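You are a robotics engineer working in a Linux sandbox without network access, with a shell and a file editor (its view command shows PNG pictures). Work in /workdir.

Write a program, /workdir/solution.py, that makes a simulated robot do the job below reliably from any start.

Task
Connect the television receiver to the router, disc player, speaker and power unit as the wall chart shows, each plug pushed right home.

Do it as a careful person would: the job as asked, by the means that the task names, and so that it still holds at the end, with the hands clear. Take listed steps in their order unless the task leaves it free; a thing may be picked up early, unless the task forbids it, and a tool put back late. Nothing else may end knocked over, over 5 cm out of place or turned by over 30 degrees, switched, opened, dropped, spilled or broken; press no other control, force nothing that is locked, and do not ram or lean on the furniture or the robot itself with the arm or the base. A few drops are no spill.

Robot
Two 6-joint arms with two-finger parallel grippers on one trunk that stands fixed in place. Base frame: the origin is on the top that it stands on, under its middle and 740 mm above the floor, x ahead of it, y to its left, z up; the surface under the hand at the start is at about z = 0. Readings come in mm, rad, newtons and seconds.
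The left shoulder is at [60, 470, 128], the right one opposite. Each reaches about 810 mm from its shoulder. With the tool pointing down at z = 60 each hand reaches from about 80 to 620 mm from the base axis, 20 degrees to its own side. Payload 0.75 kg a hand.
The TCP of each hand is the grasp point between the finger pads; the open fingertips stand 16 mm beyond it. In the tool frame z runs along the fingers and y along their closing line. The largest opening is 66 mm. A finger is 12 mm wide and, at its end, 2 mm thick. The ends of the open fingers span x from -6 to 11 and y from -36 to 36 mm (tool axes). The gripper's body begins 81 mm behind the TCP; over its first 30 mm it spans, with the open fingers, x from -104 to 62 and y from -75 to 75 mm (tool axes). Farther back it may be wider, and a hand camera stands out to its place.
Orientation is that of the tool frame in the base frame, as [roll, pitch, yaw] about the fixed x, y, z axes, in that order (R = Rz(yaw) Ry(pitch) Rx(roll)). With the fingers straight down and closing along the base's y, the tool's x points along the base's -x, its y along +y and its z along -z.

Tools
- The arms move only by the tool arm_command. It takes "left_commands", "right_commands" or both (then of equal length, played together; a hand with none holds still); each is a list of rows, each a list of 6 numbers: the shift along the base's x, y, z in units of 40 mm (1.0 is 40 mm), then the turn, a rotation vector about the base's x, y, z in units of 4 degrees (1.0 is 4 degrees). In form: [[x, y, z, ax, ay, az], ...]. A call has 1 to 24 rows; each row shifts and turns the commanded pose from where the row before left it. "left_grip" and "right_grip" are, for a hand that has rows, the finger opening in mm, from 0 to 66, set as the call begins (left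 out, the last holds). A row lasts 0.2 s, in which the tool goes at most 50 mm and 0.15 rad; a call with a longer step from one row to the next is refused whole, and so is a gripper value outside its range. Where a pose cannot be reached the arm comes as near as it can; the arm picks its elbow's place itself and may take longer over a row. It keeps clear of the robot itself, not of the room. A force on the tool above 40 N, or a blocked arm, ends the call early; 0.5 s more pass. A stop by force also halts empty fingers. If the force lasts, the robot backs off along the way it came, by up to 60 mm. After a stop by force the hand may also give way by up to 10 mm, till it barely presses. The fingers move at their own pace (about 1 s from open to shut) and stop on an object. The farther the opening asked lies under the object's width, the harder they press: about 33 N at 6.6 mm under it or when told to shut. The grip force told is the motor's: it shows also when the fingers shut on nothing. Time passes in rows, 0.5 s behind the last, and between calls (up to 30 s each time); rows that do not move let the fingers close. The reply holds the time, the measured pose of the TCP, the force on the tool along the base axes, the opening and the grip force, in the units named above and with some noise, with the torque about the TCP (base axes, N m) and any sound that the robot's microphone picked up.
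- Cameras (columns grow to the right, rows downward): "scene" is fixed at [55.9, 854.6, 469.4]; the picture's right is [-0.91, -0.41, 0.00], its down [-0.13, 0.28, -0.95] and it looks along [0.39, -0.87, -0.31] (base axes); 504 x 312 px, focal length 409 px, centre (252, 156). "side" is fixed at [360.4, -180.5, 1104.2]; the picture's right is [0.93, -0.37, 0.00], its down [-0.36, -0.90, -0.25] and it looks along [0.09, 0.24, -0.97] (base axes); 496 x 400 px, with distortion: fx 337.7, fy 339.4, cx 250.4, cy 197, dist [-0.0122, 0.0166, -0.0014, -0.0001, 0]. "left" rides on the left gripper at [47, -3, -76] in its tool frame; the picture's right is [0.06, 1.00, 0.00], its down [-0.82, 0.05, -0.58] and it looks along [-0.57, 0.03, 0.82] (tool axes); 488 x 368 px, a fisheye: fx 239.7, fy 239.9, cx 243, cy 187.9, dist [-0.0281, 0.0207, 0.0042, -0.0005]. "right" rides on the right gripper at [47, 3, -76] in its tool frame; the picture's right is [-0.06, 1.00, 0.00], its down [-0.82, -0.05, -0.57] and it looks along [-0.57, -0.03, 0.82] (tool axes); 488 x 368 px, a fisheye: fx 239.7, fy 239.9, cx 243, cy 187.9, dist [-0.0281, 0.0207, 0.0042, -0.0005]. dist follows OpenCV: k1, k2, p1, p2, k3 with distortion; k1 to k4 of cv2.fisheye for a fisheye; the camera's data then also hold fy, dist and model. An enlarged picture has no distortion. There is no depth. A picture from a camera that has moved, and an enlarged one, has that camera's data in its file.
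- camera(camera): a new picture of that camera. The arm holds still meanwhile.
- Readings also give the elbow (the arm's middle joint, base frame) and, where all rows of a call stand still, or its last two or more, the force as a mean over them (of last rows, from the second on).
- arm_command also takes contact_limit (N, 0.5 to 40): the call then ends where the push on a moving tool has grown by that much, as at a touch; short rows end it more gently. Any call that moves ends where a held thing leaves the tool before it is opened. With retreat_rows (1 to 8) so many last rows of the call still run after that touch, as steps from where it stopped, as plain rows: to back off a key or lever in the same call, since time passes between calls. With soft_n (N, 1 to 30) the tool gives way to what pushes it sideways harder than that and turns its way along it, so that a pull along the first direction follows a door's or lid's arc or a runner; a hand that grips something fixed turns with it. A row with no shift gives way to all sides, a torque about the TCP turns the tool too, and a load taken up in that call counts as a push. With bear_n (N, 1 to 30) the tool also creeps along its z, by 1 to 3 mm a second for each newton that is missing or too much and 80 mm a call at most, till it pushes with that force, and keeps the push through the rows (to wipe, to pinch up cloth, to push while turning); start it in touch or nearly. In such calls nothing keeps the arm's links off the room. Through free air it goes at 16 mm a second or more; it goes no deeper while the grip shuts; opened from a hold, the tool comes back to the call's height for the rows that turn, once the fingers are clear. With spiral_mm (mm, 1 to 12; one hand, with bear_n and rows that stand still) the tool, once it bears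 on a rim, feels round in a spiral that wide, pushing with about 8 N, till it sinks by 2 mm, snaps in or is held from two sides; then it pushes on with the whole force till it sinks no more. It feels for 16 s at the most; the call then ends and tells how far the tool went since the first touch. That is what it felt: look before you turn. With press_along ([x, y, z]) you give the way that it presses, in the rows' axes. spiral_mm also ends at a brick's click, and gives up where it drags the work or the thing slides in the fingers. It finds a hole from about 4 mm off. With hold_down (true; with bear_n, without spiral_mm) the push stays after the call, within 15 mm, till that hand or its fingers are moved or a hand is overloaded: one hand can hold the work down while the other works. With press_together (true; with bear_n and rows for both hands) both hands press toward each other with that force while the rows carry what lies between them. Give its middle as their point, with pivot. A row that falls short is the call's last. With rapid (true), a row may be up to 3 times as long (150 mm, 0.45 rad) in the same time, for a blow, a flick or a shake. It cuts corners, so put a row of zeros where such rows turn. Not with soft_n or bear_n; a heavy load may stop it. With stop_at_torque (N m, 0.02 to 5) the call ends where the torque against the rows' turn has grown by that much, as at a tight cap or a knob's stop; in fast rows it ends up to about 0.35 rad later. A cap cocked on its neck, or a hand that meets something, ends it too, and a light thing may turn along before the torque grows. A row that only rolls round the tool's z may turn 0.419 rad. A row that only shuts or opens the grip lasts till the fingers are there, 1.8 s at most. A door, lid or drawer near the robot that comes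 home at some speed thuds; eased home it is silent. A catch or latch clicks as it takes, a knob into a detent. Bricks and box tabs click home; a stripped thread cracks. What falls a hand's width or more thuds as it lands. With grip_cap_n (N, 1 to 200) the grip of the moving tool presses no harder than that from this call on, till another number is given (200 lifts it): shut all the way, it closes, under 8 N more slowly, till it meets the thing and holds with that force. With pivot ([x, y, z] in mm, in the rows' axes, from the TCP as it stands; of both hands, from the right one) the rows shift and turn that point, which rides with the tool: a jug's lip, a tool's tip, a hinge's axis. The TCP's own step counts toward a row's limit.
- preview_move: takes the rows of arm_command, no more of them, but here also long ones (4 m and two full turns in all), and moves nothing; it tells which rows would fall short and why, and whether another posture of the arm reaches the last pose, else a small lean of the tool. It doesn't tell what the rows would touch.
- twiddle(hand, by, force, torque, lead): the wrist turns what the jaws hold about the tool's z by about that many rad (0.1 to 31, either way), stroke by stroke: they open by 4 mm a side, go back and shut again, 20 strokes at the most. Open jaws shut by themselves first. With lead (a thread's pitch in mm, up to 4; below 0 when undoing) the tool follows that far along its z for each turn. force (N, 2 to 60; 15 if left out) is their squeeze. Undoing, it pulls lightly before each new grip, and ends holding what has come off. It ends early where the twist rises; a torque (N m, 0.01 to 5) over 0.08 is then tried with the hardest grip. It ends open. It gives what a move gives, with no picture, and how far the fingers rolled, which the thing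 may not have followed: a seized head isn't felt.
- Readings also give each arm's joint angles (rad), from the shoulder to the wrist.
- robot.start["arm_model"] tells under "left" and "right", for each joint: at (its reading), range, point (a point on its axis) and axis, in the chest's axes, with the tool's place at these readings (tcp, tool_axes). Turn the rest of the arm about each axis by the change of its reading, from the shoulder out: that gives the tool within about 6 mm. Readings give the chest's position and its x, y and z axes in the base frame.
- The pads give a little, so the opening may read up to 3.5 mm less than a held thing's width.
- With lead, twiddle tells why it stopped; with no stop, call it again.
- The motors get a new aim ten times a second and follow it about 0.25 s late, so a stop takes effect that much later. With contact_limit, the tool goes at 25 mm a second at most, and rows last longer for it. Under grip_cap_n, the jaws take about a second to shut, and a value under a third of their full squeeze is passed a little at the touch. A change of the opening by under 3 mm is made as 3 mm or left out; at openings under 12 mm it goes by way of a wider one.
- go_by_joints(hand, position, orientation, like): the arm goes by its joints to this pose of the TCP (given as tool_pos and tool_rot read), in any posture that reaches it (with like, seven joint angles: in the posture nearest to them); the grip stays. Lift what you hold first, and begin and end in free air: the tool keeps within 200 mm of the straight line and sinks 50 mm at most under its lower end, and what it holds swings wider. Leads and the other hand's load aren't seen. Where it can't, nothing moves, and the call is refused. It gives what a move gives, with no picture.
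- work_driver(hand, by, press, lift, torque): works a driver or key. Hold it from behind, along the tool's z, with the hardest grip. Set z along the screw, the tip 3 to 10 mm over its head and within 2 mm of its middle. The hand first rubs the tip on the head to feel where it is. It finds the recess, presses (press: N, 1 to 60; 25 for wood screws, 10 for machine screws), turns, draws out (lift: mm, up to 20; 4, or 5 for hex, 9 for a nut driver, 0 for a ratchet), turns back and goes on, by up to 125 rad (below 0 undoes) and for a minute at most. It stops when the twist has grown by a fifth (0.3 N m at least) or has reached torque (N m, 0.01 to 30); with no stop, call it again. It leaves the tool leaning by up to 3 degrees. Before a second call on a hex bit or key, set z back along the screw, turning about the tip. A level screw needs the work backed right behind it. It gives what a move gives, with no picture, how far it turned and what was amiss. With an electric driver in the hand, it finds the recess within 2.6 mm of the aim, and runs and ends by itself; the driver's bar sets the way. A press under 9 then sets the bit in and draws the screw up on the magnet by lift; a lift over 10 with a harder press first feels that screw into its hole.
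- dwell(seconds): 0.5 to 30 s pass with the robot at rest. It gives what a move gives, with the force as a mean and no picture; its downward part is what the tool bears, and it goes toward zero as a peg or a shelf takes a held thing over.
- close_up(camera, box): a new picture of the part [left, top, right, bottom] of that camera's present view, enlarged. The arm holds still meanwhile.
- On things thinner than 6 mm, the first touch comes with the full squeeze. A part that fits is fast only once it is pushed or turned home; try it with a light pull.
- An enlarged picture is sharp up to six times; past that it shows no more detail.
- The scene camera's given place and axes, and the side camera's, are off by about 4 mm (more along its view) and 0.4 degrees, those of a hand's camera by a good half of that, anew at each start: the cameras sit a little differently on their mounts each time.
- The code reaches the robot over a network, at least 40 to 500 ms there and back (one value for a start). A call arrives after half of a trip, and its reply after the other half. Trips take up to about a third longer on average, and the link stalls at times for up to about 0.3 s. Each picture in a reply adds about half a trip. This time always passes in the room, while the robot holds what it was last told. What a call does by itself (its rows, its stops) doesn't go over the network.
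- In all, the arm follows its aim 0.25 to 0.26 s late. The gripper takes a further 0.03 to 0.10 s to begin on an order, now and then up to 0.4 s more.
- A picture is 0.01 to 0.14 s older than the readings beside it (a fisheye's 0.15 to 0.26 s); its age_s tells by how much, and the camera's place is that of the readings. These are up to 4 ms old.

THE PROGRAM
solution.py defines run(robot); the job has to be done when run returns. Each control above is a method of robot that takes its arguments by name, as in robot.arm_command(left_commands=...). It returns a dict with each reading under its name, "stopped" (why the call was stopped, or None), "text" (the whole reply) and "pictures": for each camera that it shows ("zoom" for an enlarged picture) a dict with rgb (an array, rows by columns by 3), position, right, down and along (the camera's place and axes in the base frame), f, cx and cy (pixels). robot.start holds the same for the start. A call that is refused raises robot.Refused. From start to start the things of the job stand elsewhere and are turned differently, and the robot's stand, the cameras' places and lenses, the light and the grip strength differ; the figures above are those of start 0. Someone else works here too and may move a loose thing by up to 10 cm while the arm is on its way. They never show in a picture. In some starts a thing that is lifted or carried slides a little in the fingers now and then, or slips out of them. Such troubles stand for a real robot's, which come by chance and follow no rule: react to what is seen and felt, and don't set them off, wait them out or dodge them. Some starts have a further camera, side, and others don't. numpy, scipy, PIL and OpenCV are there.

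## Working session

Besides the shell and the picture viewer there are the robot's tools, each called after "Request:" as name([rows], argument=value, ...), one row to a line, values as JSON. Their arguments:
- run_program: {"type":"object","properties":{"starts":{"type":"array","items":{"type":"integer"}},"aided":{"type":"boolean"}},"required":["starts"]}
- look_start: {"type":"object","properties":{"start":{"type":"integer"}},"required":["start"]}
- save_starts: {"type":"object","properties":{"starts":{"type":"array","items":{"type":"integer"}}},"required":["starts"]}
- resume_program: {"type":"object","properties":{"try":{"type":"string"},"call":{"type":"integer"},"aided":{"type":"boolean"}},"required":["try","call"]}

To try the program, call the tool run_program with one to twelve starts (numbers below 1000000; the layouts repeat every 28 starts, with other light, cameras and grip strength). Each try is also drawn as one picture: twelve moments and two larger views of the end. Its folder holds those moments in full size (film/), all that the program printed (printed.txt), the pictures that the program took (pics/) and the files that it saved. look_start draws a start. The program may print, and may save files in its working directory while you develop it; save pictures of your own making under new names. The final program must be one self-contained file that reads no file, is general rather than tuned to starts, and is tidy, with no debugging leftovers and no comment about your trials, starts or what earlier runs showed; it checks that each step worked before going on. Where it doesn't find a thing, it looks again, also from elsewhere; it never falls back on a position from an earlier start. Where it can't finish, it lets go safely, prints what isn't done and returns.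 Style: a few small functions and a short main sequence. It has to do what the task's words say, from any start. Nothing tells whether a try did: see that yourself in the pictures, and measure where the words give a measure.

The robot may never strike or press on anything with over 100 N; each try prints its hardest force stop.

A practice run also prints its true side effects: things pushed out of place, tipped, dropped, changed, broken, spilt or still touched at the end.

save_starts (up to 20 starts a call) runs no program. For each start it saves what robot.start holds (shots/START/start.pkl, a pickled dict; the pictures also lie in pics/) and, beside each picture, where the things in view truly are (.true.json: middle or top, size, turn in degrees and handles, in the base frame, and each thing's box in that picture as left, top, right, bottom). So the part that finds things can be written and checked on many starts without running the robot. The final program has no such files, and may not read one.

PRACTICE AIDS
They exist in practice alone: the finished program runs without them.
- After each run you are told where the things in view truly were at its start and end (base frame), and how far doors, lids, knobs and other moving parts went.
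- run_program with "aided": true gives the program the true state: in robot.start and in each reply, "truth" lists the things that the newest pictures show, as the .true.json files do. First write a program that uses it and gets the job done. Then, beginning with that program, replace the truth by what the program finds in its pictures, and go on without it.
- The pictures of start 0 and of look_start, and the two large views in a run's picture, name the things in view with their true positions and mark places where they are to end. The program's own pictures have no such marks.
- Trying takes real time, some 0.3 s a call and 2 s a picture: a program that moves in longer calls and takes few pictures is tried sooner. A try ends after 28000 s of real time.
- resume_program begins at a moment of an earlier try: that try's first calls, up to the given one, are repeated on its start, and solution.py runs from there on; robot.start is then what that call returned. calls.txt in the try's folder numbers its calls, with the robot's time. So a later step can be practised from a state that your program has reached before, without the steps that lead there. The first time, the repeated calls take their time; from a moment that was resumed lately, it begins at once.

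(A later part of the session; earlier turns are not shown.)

```bash
cd /workdir; cat src/h_plan.py src/i_hand.py
```

```text
# ---------------------------------------------------------------- planning

TIPS = np.array([(x, y, 16) for x in (-6, 6) for y in (-20, 20)], float)
GRIPPER = np.vstack([       # points on the fingers and the gripper's body, in the tool's frame
    *(TIPS * [1 + 4 * part, 1 + 2 * part, 1] - [0, 0, 97 * part] for part in np.linspace(0, 1, 8)),
    list(itertools.product(np.linspace(-104, 62, 20), np.linspace(-75, 75, 7), (-81, -111)))])
HOVER = shift(-22, 0, -52)              # from a grasp to where the camera looks at it
SIGHT = np.array([-0.17, 0, 0.985])     # its line of sight from there, in the tool's frame


def grasp_pose(lead, plug, lean, flip=0):
    """The tool's pose round a plug's body, with the fingertips just above its underside."""
    sin, cos = np.sin(np.radians(lean)), np.cos(np.radians(lean))
    return (shift(*middle(plug)) @ turn("z", heading(plug) + flip)
            @ tool_pose(-1.5 - 10 * sin, 0, 16 * cos + 6 * abs(sin) + 1.2 - lead.height / 2, 0, lean))


def short_of(tool, distance):
    return tool @ shift(*-distance * SIGHT)


def lifted(room, tool, held):
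    """The tool's pose that has a plug just taken above the others and clear of the devices."""
    plug = short_of(tool, 45) @ held
    limit = min(room.front(name)[0, 3] for name in DEVICES) - 55
    return shift(min(0, limit - plug[0, 3]), 0, 80 - plug[2, 3]) @ plug @ inv(held)


def at_socket(room, lead, socket, held, depth, aside=0, rise=0):
    """The tool's pose that puts the held plug's tip at a depth in a socket."""
    return room.socket(*socket) @ shift(depth - lead.tip, aside, rise) @ inv(held)


def on_table(lead, held, place):
    """The tool's pose that lays the held plug down at a place (x, y), pointing at the devices."""
    tool = shift(*place) @ inv(held)
    lowest = apply(tool, np.vstack([TIPS, apply(held, np.vstack(lead.parts))]))[:, 2].min()
    return shift(z=1.5 - lowest) @ tool


def workable(arm, poses, spare=6):
    """Whether the arm can go through these poses with some degrees to spare, and off the devices."""
    path = arm.route(poses, 35, spare)
    return (path is not None and path[:, 2].max() < 2.8
            and all(arm.room.clear(apply(arm.forward(joints)[0], GRIPPER)) for joints in path))


def nearest_first(arms, y):
    return sorted(arms, key=lambda arm: -y * arm.outward)


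def apart(one, other):
    """How far the cords' ends of two plugs, or sockets, lie from each other on the table."""
    return norm(gap(one @ shift(-BODY - SLEEVE), other @ shift(-BODY - SLEEVE))[:2])


def passing(place, fellow, side):
    """How far a plug at this place would come over to its fellow from its own side (1 is left)."""
    return max(0, 50 - side * (place[1, 3] - fellow[1, 3]))


def next_move(room, lead, plugs, wanted):
    """Which plug to take next, to which socket, where its fellow is, and on which side of it.

    A plug isn't to pass over its fellow, and is to draw on it as little as may be.
    """
    sockets = sorted(lead.sockets, key=lambda socket: -room.socket(*socket)[1, 3])
    if len(plugs) == 2:
        return min(zip(plugs, sockets, plugs[::-1], (1, -1)), key=lambda move: (
            apart(room.socket(*move[1]), move[2]) + 5 * passing(room.socket(*move[1]), *move[2:])))
    moves = zip(plugs * 2, sockets, [room.socket(*socket) for socket in sockets[::-1]], (1, -1))
    return min((move for move in moves if move[1] in wanted),
               key=lambda move: apart(move[0], room.socket(*move[1])))


def plan_insertion(arms, lead, plug, socket):
    """An arm and a lean with which the plug can be taken and pushed home, or None."""
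    room = arms[0].room
    order = nearest_first(arms, room.socket(*socket)[1, 3])
    for spare, arm, lean in [*itertools.product([11], order, (40, 34, 27)),
                             *itertools.product([5], order, (40, 34, 27, 20, 45))]:
        tool = grasp_pose(lead, plug, lean)
        held = inv(tool) @ plug
        if workable(arm, [shift(z=60) @ tool @ HOVER, tool @ HOVER, tool, lifted(room, tool, held),
                          at_socket(room, lead, socket, held, -50, 0, 60),
                          at_socket(room, lead, socket, held, -22),
                          at_socket(room, lead, socket, held, lead.tip)], spare):
            return arm, lean
    return None


def spare_places(room, lead, fellow, side):
    """Places from which a plug is easily brought to its socket, the freest and nearest first."""
    def cost(offsets):
        (rank, back), aside = offsets
        place = shift(x - back, y + aside)
        seen = view.sample(taken, apply(to_camera @ place @ shift(-BODY / 2), patch))
        return (100 * (np.nan_to_num(seen, nan=0.2) * nearness).max() + 7 * rank + abs(aside) / 10
                + passing(place, fellow, side) + max(0, apart(place, fellow) - 250))

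    (view, to_camera), patch = room.overview, table_grid((-50, 50, -50, 50), 3)
    taken, nearness = np.maximum(lead.others(view), lead.mask(view)), np.clip(1 - norm(patch, axis=2) / 50, 0, 1)
    x, y = room.front("receiver")[0, 3], np.clip(room.between(lead)[1], -230, 230)
    backs = (195, 225, 165) if lead.name in UPPER else (130, 165, 200)
    return [(x - back, y + aside) for (_, back), aside in sorted(
        itertools.product(enumerate(backs), range(-150, 151, 25)), key=cost)[:12]]


def plan_relay(arms, lead, plug, places):
    """An arm, a lean and a flip with which the plug can be laid in one of these places."""
    room = arms[0].room
    for place, arm, lean, flip in itertools.product(
            places[::4], nearest_first(arms, plug[1, 3]), (20, 0, 35, -15, 45), (0, 180)):
        tool = grasp_pose(lead, plug, lean, flip)
        held = inv(tool) @ plug
        if workable(arm, [shift(z=60) @ tool @ HOVER, tool @ HOVER, tool, lifted(room, tool, held),
                          on_table(lead, held, place)]):
            return arm, lean, flip
    raise Trouble(f"there is no way to grip the {lead.name} plug")


def arc(arm, bend, ahead):
    """Poses of the tool that raise a cord's bend, and take it so far ahead, till the plugs hang free."""
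    x, y, _ = apply(bend, [ahead, 0, 0])
    top = min(x, arm.room.front("receiver")[0, 3] - 110), arm.outward * max(arm.outward * y, 130)
    poses = [tool_pose(*bend[:2, 3] + (top - bend[:2, 3]) * (1 - np.cos(angle)), 16 + LOOP * np.sin(angle),
                       heading(bend) - 90 * arm.outward) for angle in np.radians(np.arange(0, 91, 15))]
    return [*poses, shift(z=60) @ poses[-1]]

# ---------------------------------------------------------------- taking a plug and laying it down

def choose_grasp(arm, lead, view, plug, tool):
    """Fits a grasp between what lies round a plug.

    Gives the tool's pose, the opening, whether the grasp is fit for pushing the plug home,
    and whether a cord lies over the plug's front.
    """
    to_camera = inv(arm.room.camera(arm, view))
    others = clutter(view) * (1 - lead.silhouette(view, to_camera @ plug))

    def gaps(pose, xs):
        aside, along = np.meshgrid(np.arange(0, 14.5, 0.5), xs)
        sides = [np.stack([along, side * (lead.width / 2 + aside), 0 * along + 14], -1) for side in (1, -1)]
        taken = [np.nan_to_num(view.sample(others, apply(to_camera @ pose, side))).sum(0) > 1.5 for side in sides]
        return np.array([aside[0, lane.argmax()] if lane.any() else 18 for lane in taken])

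    options = []
    for along, merit in ((0, 9), (-3, 8), (2, 7), (-6, 6), (9, 1), (-18, 0)):
        pose = shift(*along * plug[:3, 0]) @ tool
        free = gaps(pose, np.arange(-9, 12))
        good = free.min() >= 5 and merit > 1
        options.append((min(free.min(), 8) + 0.1 * merit + 10 * good, pose, free, good))
    _, pose, free, good = max(options, key=lambda option: option[0])
    DEBUG("  gaps", [o[2].tolist() for o in options], "ahead", gaps(pose, np.arange(-32, -9)))
    covered = gaps(pose, np.arange(-32, -9)).min() < 2
    left, right = np.clip(free / 2 - 1, 1.5, 8)
    pose = shift(z=3 if free.min() < 4 else 0) @ pose @ shift(0, (left - right) / 2)
    return pose, lead.width + left + right, good, covered


def grip_plug(arm, lead, plug, lean, flip=0):
    """Looks at a plug from nearby and grips it.

    Gives its pose in the tool's frame, whether it can be pushed home so, and whether it is covered.
    """
    hover = grasp_pose(lead, plug, lean, flip) @ HOVER
    arm.travel(shift(z=60) @ hover, grip=40)
    arm.move(hover, step=15)
    view = arm.view(middle(plug), 160)
    plug = see_plug_near(arm, lead, view, plug)
    tool, opening, good, covered = choose_grasp(arm, lead, view, plug, grasp_pose(lead, plug, lean, flip))
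    way = tool[:3, :3] @ SIGHT
    arm.move(short_of(tool, 55), step=12, grip=opening)
    arm.move(short_of(tool, 28), step=8)
    arm.creep(short_of(tool, 26), way, run_up=5, learn=1)
    arm.creep(short_of(tool, 26), way, run_up=5, learn=0.6)
    arm.creep(short_of(tool, 18), way, learn=0.4)
    arm.creep(tool, way)
    held = inv(arm.pose) @ plug
    held[1, 3] -= middle(held)[1]
    DEBUG("  down", SHOW(inv(tool) @ arm.pose), arm.reply[arm.side + "_ft_force"])
    arm.grip(0)
    DEBUG("  gripped", arm.opening, "good" if good else "POOR", "COVERED" if covered else "")
    if not (lead.width - 3.6 if good else 2) < arm.opening < lead.width + 0.5:
        arm.grip(opening)
        arm.move(short_of(arm.pose, 55), step=10)
        raise Trouble(f"the fingers haven't got the {lead.name} plug alone")
    return held, good, covered


def lift(arm, held, covered):
    """Lifts a gripped plug, after drawing it out from under any cord."""
    if covered:
        arm.move(shift(z=7) @ arm.pose @ held @ shift(-45) @ inv(held), step=6)
    target = lifted(arm.room, arm.pose, held)
    arm.move(short_of(arm.pose, 45), target, step=10)


def let_go(arm, lead):
    arm.grip(lead.width + 12)
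    arm.move(shift(-15, 0, 50) @ arm.pose, step=10)


def withdraw(arm):
    """Takes a hand that is among the leads up and back, leaving what it holds on the table."""
    if arm.holding:
        height = apply(arm.pose, TIPS)[:, 2].min()
        with contextlib.suppress(Trouble):
            arm.move(shift(-20, 0, min(0, 8 - height)) @ arm.pose, step=8, free=False)
    if arm.opening < 30:
        arm.grip(32)
    if arm.pose[2, 3] < 100:
        arm.move(shift(-15, 0, 50) @ arm.pose, step=10)


def lay_down(arm, lead, held, places):
    """Lays the held plug on the table, at the first of these places that the arm reaches."""
    for place in places:
        laid = on_table(lead, held, place)
        if workable(arm, [shift(z=50) @ laid, laid], 4):
            break
    DEBUG("  laid at", np.round(place))
    arm.move(shift(z=50) @ laid, step=15)
    arm.move(shift(z=12) @ laid, step=10)
    arm.move(laid, step=4, free=False)
    let_go(arm, lead)


def carry(arm, bend, berth):
    """Peels a lead off the table by its bend, and lays it out again with the bend at a berth."""
    (pinch, *up), (laid, *down) = arc(arm, bend, 0.4 * LOOP), arc(arm, berth, LOOP)
    way = [*up, *down[::-1], shift(z=5) @ laid]
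    arm.travel(shift(z=70) @ pinch, grip=28)
    if arm.route([pinch, *way]) is None:
        raise Trouble(f"the {arm.side} arm can't carry a lead from {bend[:2, 3].round()}")
    arm.move(shift(z=15) @ pinch, step=12)
    arm.move(shift(z=-1) @ pinch, step=4, free=False)
    arm.grip(0)
    DEBUG("  pinched", arm.opening, SHOW(inv(pinch) @ arm.pose), arm.reply[arm.side + "_ft_force"])
    if 1 < arm.opening < 6:
        arm.move(*way, step=14, free=False)
    arm.grip(28)
    arm.move(shift(z=70) @ arm.pose, step=15)


# ---------------------------------------------------------------- pushing a plug home

def in_socket(arm, socket, held, ahead):
    """Where a point of the held plug's axis, so far ahead of its body, is in the socket's frame."""
    return apply(inv(arm.room.socket(*socket)) @ arm.pose @ held, [ahead, 0, 0])


def line_up(arm, lead, socket, held):
    """Brings the plug's tip right before the socket; gives the plug's pose in the tool's frame."""
    def before(distance, rise=0):
        return at_socket(arm.room, lead, socket, held, -distance, 0, rise)

    for y, z, lean in ((22, 70, 40), (40, 85, 44), (-15, 80, 34), (22, 110, 27)):
        lookout = arm.room.socket(*socket) @ tool_pose(-77 - lead.tip, y * arm.outward, z, 0, lean)
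        if workable(arm, [lookout], 3):
            arm.move(lookout, step=18)
            if see_device(arm, socket, slack=15):
                break
    else:
        raise Trouble(f"the {socket[0]} isn't where it was seen")
    held = see_held(arm, lead, held)
    if not workable(arm, [before(30, 30), before(22), before(-lead.tip)], 3):
        raise Trouble(f"the {lead.name} plug sits badly in the fingers")
    way = arm.room.socket(*socket)[:3, 0]
    arm.move(before(30, 30), before(22), step=10)
    arm.creep(before(12), way, run_up=5, learn=1)
    held = see_held(arm, lead, held)
    see_device(arm, socket)
    if not workable(arm, [before(12), before(-lead.tip)], 3):
        raise Trouble(f"the {lead.name} plug has slid in the fingers")
    return held


def push(arm, lead, socket, held, most, aside, rise):
    """Pushes in short steps, harder where the plug resists; gives the depth and whether it snapped."""
    room, way = arm.room, arm.room.socket(*socket)[:3, 0]
    depth = in_socket(arm, socket, held, lead.tip)[0]
    force, boost, snapped = 0, 0, False
    SNAP("push", lead.name, socket, held); DEBUG("  anchor", round(aside, 1), round(rise, 1), SHOW(inv(room.socket(*socket)) @ arm.pose @ held))
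    while not snapped and force <= most and depth < lead.tip + 55:
        try:
            arm.creep(at_socket(room, lead, socket, held, depth + 2.5, aside, rise + boost), way,
                      force=force, both_ways=depth > 1.2)
        except Trouble:
            force = np.inf
        snapped, error = arm.heard("snap"), in_socket(arm, socket, held, lead.tip)
        DEBUG("  push", force, error.round(1), arm.reply[arm.side + "_ft_force"], "SNAP" * snapped)
        gain, depth = error[0] - depth, error[0]
        boost = np.clip(boost + (rise - error[2]) * (1 if depth > 1.2 else 0.4), -4, 4)
        force = force + 3 if gain < 1.2 else max(force - 2, 0) if gain > 3.5 else force
    arm.relax()
    if depth > lead.tip + 2.5:
        room.slide(socket[0], depth - lead.tip + 4 * (not snapped))
    return depth, snapped


def enter(arm, lead, socket, held, offsets):
    """Tries the tip on the socket's mouth at these offsets till it goes in; gives what push gives."""
    way = arm.room.socket(*socket)[:3, 0]
    for aside, rise in offsets:
        for depth, run_up, learn in ((-8, 5, 0.6), (-6, 0, 0.5), (-4, 0, 0.4), (-2, 0, 0.4)):
            arm.creep(at_socket(arm.room, lead, socket, held, depth, aside, rise), way, run_up, learn)
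            DEBUG("  creep", in_socket(arm, socket, held, lead.tip).round(1))
        depth, snapped = push(arm, lead, socket, held, 9, aside, rise)
        if snapped or depth > 1.2:
            break
    return depth, snapped


def push_home(arm, lead, socket, held):
    """Pushes a plug whose tip is in, each time set straight about the place where it passes the rim.

    Gives what push gives.
    """
    for _ in range(3):
        see_device(arm, socket, slack=0)
        held = see_held(arm, lead, held, pitch_doubt=0.08)
        depth, snapped = push(arm, lead, socket, held, 28, *in_socket(arm, socket, held, 3)[1:])
        if snapped or depth < 2.5:
            break
    return depth, snapped


def insert(arm, lead, socket, held):
    """Pushes the held plug into its socket and lets go of it; tells whether it snapped home."""
    for offsets in ([(0, 0)] * 2, [(0, 0), (0.9, 0), (-0.9, 0)], [(0, 0.9), (0, -0.9), (0, 0)]):
        held = line_up(arm, lead, socket, held)
        depth, snapped = enter(arm, lead, socket, held, offsets)
        if depth > 1.2 and not snapped:
            depth, snapped = push_home(arm, lead, socket, held)
        if snapped or depth > 2.5:
            let_go(arm, lead)
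            return snapped
        arm.move(arm.pose @ held @ shift(-25) @ inv(held), step=6)
    raise Trouble(f"the {lead.name} plug doesn't go into the {socket[0]}")


def make_sure(arms, lead, socket, snapped):
    """Looks at a plug and pushes it again unless it is home; tells whether it is, None if it is gone."""
    for again in (True, True, False):
        arm, out = standing_out(arms, lead, socket)
        DEBUG("  standing out", out)
        if out is None:
            return None
        if out < (2.5 if snapped else 1.5) or not again:
            return out < 2.5
        held, _, _ = grip_plug(arm, lead, arm.room.socket(*socket) @ shift(-out), 40)
        snapped = push_home(arm, lead, socket, held)[1]
        let_go(arm, lead)
```

```bash
cd /workdir; cat src/j_job.py dbg.py ed.py; cat sm.py tr.sh sl.py
```

```text
# ---------------------------------------------------------------- the job

def lay_out(arms, lead):
    """Lays a loose lead out by itself on its own side; an upper one goes well back."""
    room = arms[0].room
    x, y = room.front("receiver")[:2, 3]
    arm = arms[0 if room.between(lead)[1] > y else 1]
    back, inward = (440, 0) if lead.name in UPPER else (310, 125)
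    berth = shift(x - back, arm.outward * (np.clip(280 + y * arm.outward, 225, 290) - inward))
    for _ in range(3):
        bend, front = find_bend(arms, arm, lead, berth[1, 3] - 40 * arm.outward)
        DEBUG("  bend", lead.name, SHOW(bend), front)
        if front < berth[0, 3] + LOOP + 50 and norm(gap(bend, berth)[:2]) < 50:
            return
        carry(arm, bend, berth)


def place_plug(arms, lead, wanted, home):
    """Takes one loose plug of a lead to a wanted socket, or else to a better place on the table.

    It goes only part of the way where it would drag its fellow along.
    """
    room = arms[0].room
    plugs = find_plugs(arms, lead, [socket for socket in lead.sockets if socket in home])
    plug, socket, fellow, side = next_move(room, lead, plugs, wanted)
    places = spare_places(room, lead, fellow, side)
    direct = apart(room.socket(*socket), fellow) < 310 and plan_insertion(arms, lead, plug, socket)
    arm, *grasp = direct or plan_relay(arms, lead, plug, places)
    DEBUG(" PLAN", lead.name, socket, arm.side, grasp, plug[:2, 3].round(), round(heading(plug)), round(apart(room.socket(*socket), fellow)))
    make_way(arms, arm)
    held, good, covered = grip_plug(arm, lead, plug, *grasp)
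    try:
        lift(arm, held, covered)
        if not (direct and good):
            DEBUG("relay", lead.name, "crowded" if direct else "reach")
            return lay_down(arm, lead, held, places)
        snapped = insert(arm, lead, socket, held)
    except Trouble:
        if arm.holding:
            arm.move(lifted(room, arm.pose, held), step=10)
            lay_down(arm, lead, held, places)
        raise
    home[socket] = snapped
    check(arms, lead, socket, home)


def check(arms, lead, socket, home):
    """Makes sure of a plug that has been put in, and notes how it sits."""
    snapped, home[socket] = home[socket], False
    home[socket] = make_sure(arms, lead, socket, snapped)
    if home[socket] is None:
        del home[socket]


def attempt(step, arms, *arguments):
    """Does a step; tells whether it worked, and frees the hands if not."""
    try:
        step(arms, *arguments)
        return True
    except Trouble as trouble:
        print("trouble:", trouble)
    for arm in arms:
        with contextlib.suppress(Trouble):
            withdraw(arm)
    return False


def connect(arms, lead, home):
    """Works on a lead till both its sockets hold a plug, or it has been tried often enough."""
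    failures = 0
    for _ in range(9):
        wanted = [socket for socket in lead.sockets if socket not in home]
        SNAP("connect", lead.name, home)
        if not wanted or failures == 3:
            return
        if not attempt(place_plug, arms, lead, wanted, home):
            failures += 1
            for socket in wanted:
                attempt(find_again, arms, socket)


def work(arms, home):
    """Connects what is still loose, then looks at every plug once more."""
    leads = {name: Lead(name) for name in LEADS}
    for tidied, group in ((UPPER + LOWER, LOWER), (UPPER, UPPER)):
        for name in tidied:
            if not home.keys() & WIRING[name]:
                attempt(lay_out, arms, leads[name])
        for name in group:
            connect(arms, leads[name], home)
    for socket in sorted(home, key=lambda socket: arms[0].room.socket(*socket)[1, 3]):
        attempt(check, arms, next(lead for lead in leads.values() if socket in lead.sockets), socket, home)


def undone(home):
    return [(name, *socket) for name in WIRING for socket in WIRING[name] if not home.get(socket)]


def run(robot):
    room = Room()
    arms = [Arm(robot, side, room) for side in ("left", "right")]
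    home = {}       # for each socket that holds its plug: whether that is right home
    for arm in arms:
        room.see_fingers(arm)
    if any(attempt(find_devices, arms) for _ in range(3)):
        for _ in range(3):
            if undone(home):
                work(arms, home)
    for arm in arms:
        attempt(lambda _: park(arm), arms)
    for name, device, label in undone(home):
        print(f"not done: the {name} plug isn't home in {label} of the {device}")


import pickle, time
np.set_printoptions(suppress=True, linewidth=200, precision=2)
STATE = {'truth': None, 'log': [], 'lines': [], 'calls': 0, 'things': {}}
def DEBUG(*a):
    line = ' '.join(map(str, a)); STATE['lines'].append(f"{STATE['calls']:4d} {line}")
    if line.startswith('not done'): print0(line)
print0 = print
def print(*a): DEBUG(*a)
def SHOW(T): return np.round(gap(np.eye(4), T) * [1, 1, 1, 57.3, 57.3, 57.3], 1)
def LOG(tag, name, view, *more):
    lens = dict(view.lens); lens['rgb'] = cv2.imencode('.jpg', lens['rgb'], [1, 96])[1]
    STATE['log'].append((tag, name, lens, STATE['calls'], *more))
def TRUE(lead, pose):
    ts = [t for t in STATE['truth'] or [] if t['name'] == lead.name + ' plug']
    if not ts: return ''
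    c = apply(pose, [lead.tip / 2 - 20, 0, 0])
    t = min(ts, key=lambda t: norm(np.array(t['centre']) - c))
    return f"| true-est {np.round(np.array(t['centre']) - c, 1)} yaw {(t['yaw'] + 90 - heading(pose) + 180) % 360 - 180:.0f} tilt {t['tilt']} vs {np.degrees(np.arccos(pose[2, 0])):.0f} at {t['centre']} {t.get('foot_top_z')}"
class Proxy:
    def __init__(self, robot): self.robot = robot; self.start = robot.start
    def __getattr__(self, name):
        f = getattr(self.robot, name)
        if not callable(f) or isinstance(f, type): return f
        def call(**k):
            r = f(**k); STATE['calls'] += 1
            t = r.get('truth')
            if t is not None: STATE['truth'] = t['things'] if isinstance(t, dict) else t
            for l in r['text'].split('\n'):
                if l.startswith('heard') and 'snap' not in l or 'short' in l or 'stopped' in l: DEBUG('!', l[:200])
            return r
        return call
ARMS = []
_init = Arm.__init__
def _init2(self, *a): _init(self, *a); ARMS.append(self)
Arm.__init__ = _init2
def SNAP(tag, *args):
    room = ARMS[0].room
    STATE.setdefault('snaps', {})[STATE['calls'], tag] = pickle.dumps((room.mean, room.cov, [(a.aim, a.sag, a.joints, a.opening) for a in ARMS], args))
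class Fake:
    def __init__(s, start): s.start = start
def RESUME(robot, run, call, tag):
    start, snaps = pickle.load(open(f'/workdir/runs/{run}/snaps.pkl', 'rb'))
    room = Room(); room.mean, room.cov, states, args = pickle.loads(snaps[call, tag])
    arms = [Arm(Fake(start), side, room) for side in ('left', 'right')]
    for a, s in zip(arms, states): a.aim, a.sag, a.joints, a.opening = s; a.robot = robot; a.reply = robot.start
    STATE['calls'] = call; STATE['start'] = start
    return arms, args
run0 = run
def run(robot):
    t = time.process_time()
    try: run0(Proxy(robot))
    finally:
        print0('troubles', sum('trouble' in l for l in STATE['lines']), 'relays', sum('relay' in l for l in STATE['lines']), 'calls', STATE['calls'], 'cpu', round(time.process_time() - t))
        pickle.dump((STATE.get('start', robot.start), STATE.get('snaps')), open('snaps.pkl', 'wb')); pickle.dump(STATE['log'], open('log.pkl', 'wb')); open('trace.txt', 'w').write('\n'.join(STATE['lines']) + '\n')
def sub(p, a, b):
    p='src/'+p+'.py'; s=open(p).read(); assert s.count(a)==1, (p, a, s.count(a)); open(p,'w').write(s.replace(a,b))
def between(p, a, z, b):
    p='src/'+p+'.py'; s=open(p).read(); i=s.index(a); j=s.index(z,i) if z else len(s); open(p,'w').write(s[:i]+b+s[j:])
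"""sm.py RUN_START...: one line for each plug"""
import sys,re,glob
for run in sys.argv[1:]:
    r,_,st=run.partition('_')
    for d in sorted(glob.glob(f'runs/{int(r):03d}_start{st or "*"}')):
        out=[]; print('==',d[5:]); cur=''; last=None
        for l in open(d+'/trace.txt'):
            n,_,t=l.strip().partition(' '); t=t.strip()
            if last and not t.startswith('push'): cur+=last; last=None
            if t.startswith('PLAN'):
                if cur: print(cur)
                m=re.match(r"PLAN (\w+) \('(\w+).*'\) (\w+) \[(.*?)\] \[(.*?)\] (\S+)",t)
                cur=f"{n} {m[1][:3]}>{m[2][:3]} {m[3][0]}{m[4].replace(' ','')} @{','.join(x.rstrip('.') for x in m[5].split())},{m[6]}"
            elif t.startswith('push'):
                m=re.match(r'push (\S+) \[\s*(\S+)',t); last=f" F{m[1]}:{float(m[2]):.0f}{'S' if 'SNAP' in t else ''}"
            elif t.startswith('standing'): v=t.split()[-1]; cur+=' out'+(v if v=='None' else f'{float(v):.1f}')
            elif t.startswith('gripped'): cur+=' '+t[8:].replace(' good','').strip()
            elif not l[5:].startswith(' '): cur+=f' [{n} {t[:70]}]'
        print(cur)
# tr.sh RUN START from to [grep -v pattern]
f=$(ls -d runs/$(printf %03d $1)_start$2)/trace.txt
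awk -v a=$3 -v b=$4 '$1>=a && $1<=b' $f | grep -v -E "${5:-^$}" | sed -e 's/  */ /g' -e 's/\[ /[/g' -e 's/ \]/]/g' | cut -c1-${W:-150}
"""sl.py RUN from to [tags]: montage of logged pictures"""
import sys,glob,pickle
from lib0 import *
print=print0
from montage import mont
def load(run):
    run,_,st=str(run).partition("_")
    L=pickle.load(open(glob.glob(f'runs/{int(run):03d}_start{st or chr(42)}/log.pkl')[0],'rb'))
    for l in L: l[2]['rgb']=cv2.imdecode(l[2]['rgb'],1)
    return L
def draw(l,pose=None,size=330):
    v=View(l[2]); im=(255*(l[2]['rgb'][:,:,::-1]/255.)**.7).astype(np.uint8).copy()
    pose=(l[4] if len(l)>4 else None) if pose is None else pose
    if l[0] in('plug','held'): pts=Lead(l[1]).outline(pose)[0]
    elif l[0]=='front': pts=Front(l[1]).points[::2]
    else: pts=None
    if pts is not None:
        for u,w in v.project(apply(pose,pts)):
            if 0<=u<im.shape[1]-1 and 0<=w<im.shape[0]-1: im[int(round(w)),int(round(u))]=(255,0,255)
    im=np.ascontiguousarray(im[::-1,::-1]); im=cv2.resize(im,(size,size*im.shape[0]//im.shape[1]),interpolation=cv2.INTER_AREA)
    cv2.putText(im,f'{l[3]} {l[0]}',(3,16),0,.55,(0,255,255),2); return im
if __name__=='__main__':
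    L=load(sys.argv[1]); a,b=int(sys.argv[2]),int(sys.argv[3]); tags=sys.argv[4:]
    ims=[draw(l) for l in L if a<=l[3]<=b and (not tags or l[0] in tags)]
    cv2.imwrite('v/a.png',mont(ims[:16],4))
```

```bash
cd /workdir; python sm.py 38_52 38_34 38_67; grep -h -E "down|pinched" runs/038_start*/trace.txt | sed -e 's/  */ /g' | cut -c1-120 | head -70
```

```text
== 038_start52
81 net>rec l40 @376,74,17 12.7 F9:6 F12:12S out-0.5
126 net>rou l40 @385,183,36 12.7 F9:8 F6:12S out0.3
173 pow>pow r40 @358,-212,4 11.8 [193 trouble: the power plug sits badly in the fingers]
204 pow>rec r20,0 @391,-141,46 11.8 [215 relay power reach]
224 pow>rec r40 @338,-197,7 11.8 F9:8S out0.8
263 pow>pow r45 @408,-265,6 11.8 F9:7 F3:10S out0.9
315 vid>rec l20,0 @248,207,16 18.7 [327 relay video reach]
337 vid>dis l40 @252,261,36 18.7 F9:5 F12:9S out0.0
384 vid>rec r20,180 @315,-6,-59 18.7 [396 relay video reach]
405 vid>rec r40 @305,-77,-52 18.7 F9:0 F9:4 F12:9S out0.3
465 aud>rec r20,0 @177,-257,-11 10.8 [476 relay audio reach]
485 aud>spe r40 @208,-340,-25 [494 ! right hand out of reach, approached as far as the arm can: row 2 (ro] [494 trouble: the right arm fell short]
504 aud>spe r40 @208,-341,-25 [513 ! right hand out of reach, approached as far as the arm can: row 2 (ro] [513 trouble: the right arm fell short]
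523 aud>spe r40 @208,-341,-25 [532 ! right hand out of reach, approached as far as the arm can: row 2 (ro] [532 trouble: the right arm fell short] out1.0 out0.8 out0.2 out1.7 out0.1 out0.3
577 aud>rec r20,0 @264,-295,-20 10.8 [588 relay audio reach]
597 aud>spe r40 @235,-346,-19 [602 ! right hand out of reach, approached as far as the arm can: row 4 (ro] [602 trouble: the right arm fell short]
612 aud>spe r40 @235,-345,-19 [617 ! right hand out of reach, approached as far as the arm can: row 4 (ro] [617 trouble: the right arm fell short]
627 aud>spe r40 @235,-346,-19 [632 ! right hand out of reach, approached as far as the arm can: row 4 (ro] [632 trouble: the right arm fell short] out0.9 out-0.1 out0.3 out0.4 out0.2 out0.5
677 aud>rec r20,0 @256,-305,-23 10.8 [688 relay audio reach]
697 aud>spe r40 @235,-350,-21 [702 ! right hand out of reach, approached as far as the arm can: row 4 (ro] [702 trouble: the right arm fell short]
712 aud>spe r40 @235,-350,-21 [717 ! right hand out of reach, approached as far as the arm can: row 4 (ro] [717 trouble: the right arm fell short]
727 aud>spe r40 @235,-350,-21 [732 ! right hand out of reach, approached as far as the arm can: row 3 (ro] [732 trouble: the right arm fell short] out1.1 out1.8 out0.4 out1.3 out0.2 out0.3 [758 not done: the audio plug isn't home in AUDIO OUT of the receiver] [758 not done: the audio plug isn't home in AUDIO IN of the speaker]
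== 038_start34
70 net>rec l40 @331,-71,-37 12.8 F7:6 F12:12S out-0.2
115 net>rou l40 @371,92,-27 12.8 F6:12S out0.1
155 pow>rec r40 @342,-116,5 11.8 F9:4 F12:10S out-0.1
202 pow>pow r40 @361,-209,-2 11.5 F9:7 F12:10S out0.7
257 vid>rec l20,0 @199,200,7 18.9 [268 relay video reach]
277 vid>dis l40 @213,282,31 18.9 F9:5 F12:9S out0.0
322 vid>rec l27 @259,33,-61 18.9 F9:4 F15:9S out0.3
371 aud>rec r20,0 @200,-240,-5 [381 ! stopped in row 1 (right hand): the force on the tool passed its limi] [381 trouble: the right arm stopped in row 1 (right hand): the force on the]
391 aud>rec r20,0 @201,-239,-4 11.0 [402 relay audio reach]
411 aud>spe r40 @215,-317,-17 [421 ! stopped in row 1 (right hand): the force on the tool passed its limi] [421 trouble: the right arm stopped in row 1 (right hand): the force on the]
431 aud>spe r40 @218,-313,-16 11.0 F9:10 F15:14S out-0.3
479 aud>rec r27 @249,-118,60 11.0 F9:0 F9:9 F9:13S out0.3 out0.9 out-0.1 out0.2 out0.1 out0.6 out-0.1 out0.1 out0.0
== 038_start67
 [39 ! stopped in row 1 (right hand): the force on the tool passed its limi] [39 trouble: the right arm stopped in row 1 (right hand): the force on the]
77 net>rec l40 @357,112,-7 12.8 F9:6 F12:12S out0.1
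122 net>rou l34 @421,208,8 12.8 F9:32 F6:11S out1.5
180 pow>rec r40 @389,-97,7 11.9 F9:6 F12:10S out-0.4
225 pow>pow r40 @383,-200,-9 11.9 F9:10S out-0.3
284 vid>rec l20,0 @267,268,9 18.7 [295 relay video reach]
304 vid>dis l40 @245,385,43 [309 ! left hand out of reach, approached as far as the arm can: row 4 (row] [309 trouble: the left arm fell short]
318 vid>dis l40 @244,385,43 [324 ! left hand out of reach, approached as far as the arm can: row 5 (row] [324 trouble: the left arm fell short]
333 vid>dis l40 @244,385,42 [341 ! left hand out of reach, approached as far as the arm can: row 1 (row] [341 trouble: the left arm fell short]
351 aud>rec r20,0 @259,-221,-2 11.0 [362 relay audio reach]
371 aud>spe r40 @274,-300,-26 11.0 F9:9 F9:14S out-0.3
419 aud>rec r27 @306,-66,57 11.0 F7:9 F12:13S out1.0 out-0.0 out0.2 out-0.3 out0.3 out0.3 out1.0
500 vid>rec l20,0 @259,270,14 18.7 [511 relay video reach]
520 vid>dis l40 @244,348,40 18.9 F9:5 F12:9S out0.0
564 vid>rec l27 @311,85,-60 18.9 F9:3 F9:8S out0.7 out-0.1 out-0.0 out-0.2 out0.0 out0.7 out-0.0 out-0.0 out1.1
 25 pinched 2.2 [ 0.5 -2.9 0.3 0.1 -0.2 0.4] [-1.3, -1.4, 14.2]
 39 pinched 2.6 [-1.4 -2.5 -1. 0.5 -0.8 0.3] [-2.0, -4.1, 21.1]
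 58 pinched 2.2 [ 0.9 -1.6 0.1 0.4 0.2 0.1] [-1.4, -3.4, 5.1]
 79 down [ 0.2 1.4 -0.2 0.1 -0.1 0.1] [-1.7, 5.5, 2.0]
 124 down [ 0.3 -0.1 -0.2 -0. 0.1 -0.4] [-3.3, 5.3, 2.8]
 164 down [ 0.7 2.1 -4.5 0. -0.5 -0.1] [-9.9, -11.5, 12.1]
 211 down [ 0.8 1.1 -6. -0.4 -0.2 -0.4] [-15.1, -11.4, 17.9]
 266 down [ 0.4 -0.8 -1.1 0.1 0.2 0.1] [-0.3, -1.7, 3.4]
 286 down [ 0.1 0. -1.4 0.2 0.1 0. ] [-4.1, -1.3, 10.5]
 331 down [ 0.5 -0.9 -0.8 -0. -0.1 0. ] [-2.7, 8.1, 4.6]
 380 down [ 0.5 -0.8 -3. -0.2 0.1 -0.1] [-5.8, -2.8, 17.0]
 400 down [ 0.9 1. -2.7 -0.1 -0.2 0. ] [-5.1, 0.5, 16.2]
 420 down [ 0.8 0.7 -5.7 -0.3 -0.2 -0.2] [-19.0, -1.4, 30.0]
 440 down [-0.3 -0.4 -4.1 -0. 0. 0.1] [-10.3, -0.3, 20.0]
 488 down [ 0.9 -0.7 -4.2 0. 0.2 0.5] [-11.8, -19.9, 18.8]
 25 pinched 2.3 [ 0.3 1. 0.5 -0.4 0. 0.1] [0.3, 1.7, 7.3]
 42 pinched 2.7 [-0.8 4.5 0.6 -0.3 0.2 -0.9] [-2.7, -2.6, 11.6]
 56 pinched 2.3 [-0.1 3.9 1.6 -0.3 -0.7 -0.3] [3.8, -5.1, 5.5]
 70 pinched 2.3 [-0.8 10.6 -0.4 -0.1 -0.1 -1.2] [-2.2, 2.2, 10.3]
 94 down [ 0.4 -0.5 -0.5 0.2 0.1 -0.1] [-1.5, -1.5, 5.0]
 133 down [-0.6 -0.6 -0.2 -0. -0.1 -0.2] [0.1, -1.9, 1.9]
 186 down [ 1. 1.4 -1.4 -0.1 -0.1 0.2] [-3.7, -6.9, 2.8]
 231 down [ 0.8 0.2 -2.3 -0.1 -0.1 0. ] [-6.3, -6.4, 6.8]
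 284 down [ 0.8 0.9 -0.5 -0.1 0.1 0.1] [-0.7, -0.7, 3.1]
 304 down [-0.3 -0.3 -2.2 0.1 -0. 0.5] [-4.8, -3.2, 10.5]
 348 down [-0.1 -0.5 -1.4 0.1 0.1 -0.2] [-4.1, 7.3, 3.8]
 394 down [-0.6 -1.1 0.9 0.1 -0. 0.3] [0.8, 1.2, 1.6]
 414 down [-0.4 -0.4 -1.6 0.1 -0.1 0.3] [-3.4, 2.5, 9.3]
 460 down [ 0.7 2.7 -0.7 -0.4 -0.1 -0. ] [-4.7, -6.8, 5.0]
 27 pinched 2.4 [ 0.2 -2.6 0.8 0.6 0.2 -0.4] [-0.1, -0.2, 3.1]
 41 pinched 2.4 [ 0.3 1.3 1.5 -0.6 0.2 -0.2] [0.3, 2.5, 3.5]
 55 pinched 2.6 [ 0.3 -1.6 2.8 0.1 0.1 0.5] [1.4, -2.9, 4.6]
 69 pinched 2.4 [ 0.2 -0.3 1.6 0.2 0.2 -0. ] [-0.1, 0.2, 4.5]
 90 down [ 0.6 1.8 0.8 -0.6 -0.1 -0. ] [-0.8, 1.2, 1.9]
 135 down [-0. -0.5 -0.4 0. -0.1 -0. ] [0.8, -0.9, 3.5]
 182 down [ 0.1 0.3 -2.6 -0.2 -0.2 0.2] [-10.2, -8.3, 12.8]
 213 down [ 0. 0.4 -0.1 0.1 0. -0.2] [-2.3, -2.9, 1.9]
 233 down [ 0.5 0.8 -0.8 -0.3 0.1 -0.2] [-5.2, -4.6, 4.9]
 272 down [ 0.1 2.1 -3.5 -0.1 -0.2 -0.3] [-13.6, -6.5, 12.9]
 325 down [-0.2 -0.1 -0.1 -0.2 0.1 -0.1] [-0.2, -1.9, 2.3]
 347 down [ 0.1 -0.4 -0.4 -0.3 -0.2 -0. ] [-1.2, -3.0, 5.8]
 394 down [ 0.8 -0.2 -0.2 0. -0.1 0.3] [-4.3, -6.3, 1.9]
 414 down [-0. 0.4 -2. -0.1 0.3 0.2] [2.4, 11.1, -1.8]
 474 down [ 0.7 -0.3 -0.2 0. 0.1 0.1] [-0.7, 0.9, 2.9]
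 564 pinched 2.4 [-0.3 -9.1 2.5 0.5 0.4 1.1] [8.2, -3.4, 12.2]
 586 down [-0.7 0.9 0.7 0. -0.5 0.3] [-0.3, 1.3, 3.5]
 664 pinched 2.4 [-1.3 -8.4 1.8 0.4 -0.1 0.8] [6.3, -2.9, 13.1]
 686 down [-1.2 1.3 0.9 -0. -0.3 0.1] [-0.2, 0.6, 3.9]
 25 pinched 2.2 [-0.7 -1.8 0.8 0.5 -0.2 -0.4] [-0.7, 2.7, 6.4]
 49 pinched 2.3 [ 0.8 3. 1.9 -0.2 0.2 -0. ] [1.3, 5.1, 3.3]
 65 pinched 2.3 [-1.3 3.3 -2.3 0.2 0.1 -1.4] [-2.1, -2.7, 9.7]
 86 down [-0.2 0.6 -0.9 -0.2 0.2 -0.2] [-3.6, 5.2, 2.9]
 131 down [ 1.1 1.1 0.3 -0. 0. -0.2] [-3.4, 3.9, 3.2]
 189 down [-0.3 3.5 -6.3 -0.4 -0.2 -0.1] [-10.8, -10.7, 12.3]
 234 down [ 1.1 2. -5.6 -0.3 -0.2 -0.5] [-12.4, -9.7, 13.7]
 272 pinched 2.3 [-1.4 -0.9 -1.4 0.1 -0.2 0.6] [-2.7, -4.7, 18.7]
 293 down [ 0.5 -0.2 -0.3 -0.2 0.1 0.3] [0.0, -0.8, 3.7]
 360 down [-0.1 0.4 -2.9 -0.1 0.2 -0.3] [-5.7, -3.3, 12.9]
 380 down [ 1.2 0.4 -5.7 -0.1 -0. -0.2] [-11.4, -3.6, 22.0]
 428 down [ 0.4 -0.6 -4.7 0.1 -0.1 0.4] [-9.6, -15.8, 15.2]
 487 pinched 2.5 [-0.1 8.3 0.8 0.1 -0.3 -0.4] [6.6, 1.2, 9.1]
 509 down [ 0.9 0.7 -0.5 -0.3 0.3 -0.1] [-0.4, -0.9, 3.3]
 529 down [ 0.5 -0.5 -2. -0.1 0.1 0. ] [-7.0, -1.4, 16.5]
 573 down [ 1.3 -0.2 -1.3 -0. 0.1 -0. ] [-5.6, 9.7, 7.3]
 27 pinched 2.3 [-1. -0.2 0.3 0. -0.2 0.4] [-3.7, 2.7, 14.2]
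 41 pinched 2.4 [ -0.2 -10.6 0.4 0. -0.1 0.7] [6.3, -1.3, 8.9]
 57 pinched 3.1 [-1. -3.1 0.8 0.4 -0.2 0.6] [0.5, -0.2, 4.5]
 71 pinched 2.4 [-0.1 -5.1 0.8 0. -0.2 0.9] [3.7, 0.8, 8.5]
 92 down [-0.4 -0.7 -0.5 -0.1 -0.2 -0.1] [-0.8, -1.4, 5.0]
 138 down [ 1.8 0.4 -1.9 0.2 -0.3 0.3] [-1.7, 0.0, 4.9]
```

```bash
cd /workdir; cat t7.py; cat cover.py
```

```text
from lib0 import *
print=print0
start=pickle.load(open('runs/036_start6/snaps.pkl','rb'))[0]
room=Room(); arm=Arm(Fake(start),'left',room)
print('max z, tool down, left arm; cols y', list(range(-100,401,50)))
for yaw in (-90,-130,-50):
  for x in range(450,-41,-70):
    row=[]
    for y in range(-100,401,50):
        ok=[z for z in range(20,381,20) if arm.route([tool_pose(x,y,z,yaw)],spare=4,joints=arm.home,step=60) is not None]
        row.append(f'{min(ok):3d}-{max(ok):3d}' if ok else '   -   ')
    print(yaw,f'{x:4d}',' '.join(row))
import pickle,sys
from lib0 import *
from multiprocessing import Pool
class F:
    def __init__(s, st): s.start = st
st=pickle.load(open('shots/4/start.pkl','rb')); room=Room(); arms=[Arm(F(st),s,room) for s in('left','right')]
def one(a):
    x0,y0,name,k,x,y=a
    for n,dy in ROW.items(): room.mean[room.slot[n]]=x0,y0+dy,0
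    lead=Lead(name); s=''
    for h in range(-180,180,30):
        plug=shift(x,y,6)@turn('z',h)@shift(15); sock=WIRING[name][k]
        if plan_insertion(arms,lead,plug,sock): s+='D'; continue
        try: plan_relay(arms,lead,plug,sock); s+='r'
        except Trouble: s+='.'
    return s
if __name__=='__main__':
    with Pool(8) as p:
        for x0,y0,name,k,ys in ((499,-45,'video',0,(330,250,170,90,0)),(449,-45,'audio',0,(0,-90,-170,-250,-330))):
            print0(name,x0,ys)
            for x in (x0-70,x0-140,x0-220,x0-300,x0-370): print0(x,*p.map(one,[(x0,y0,name,k,x,y) for y in ys]))
```

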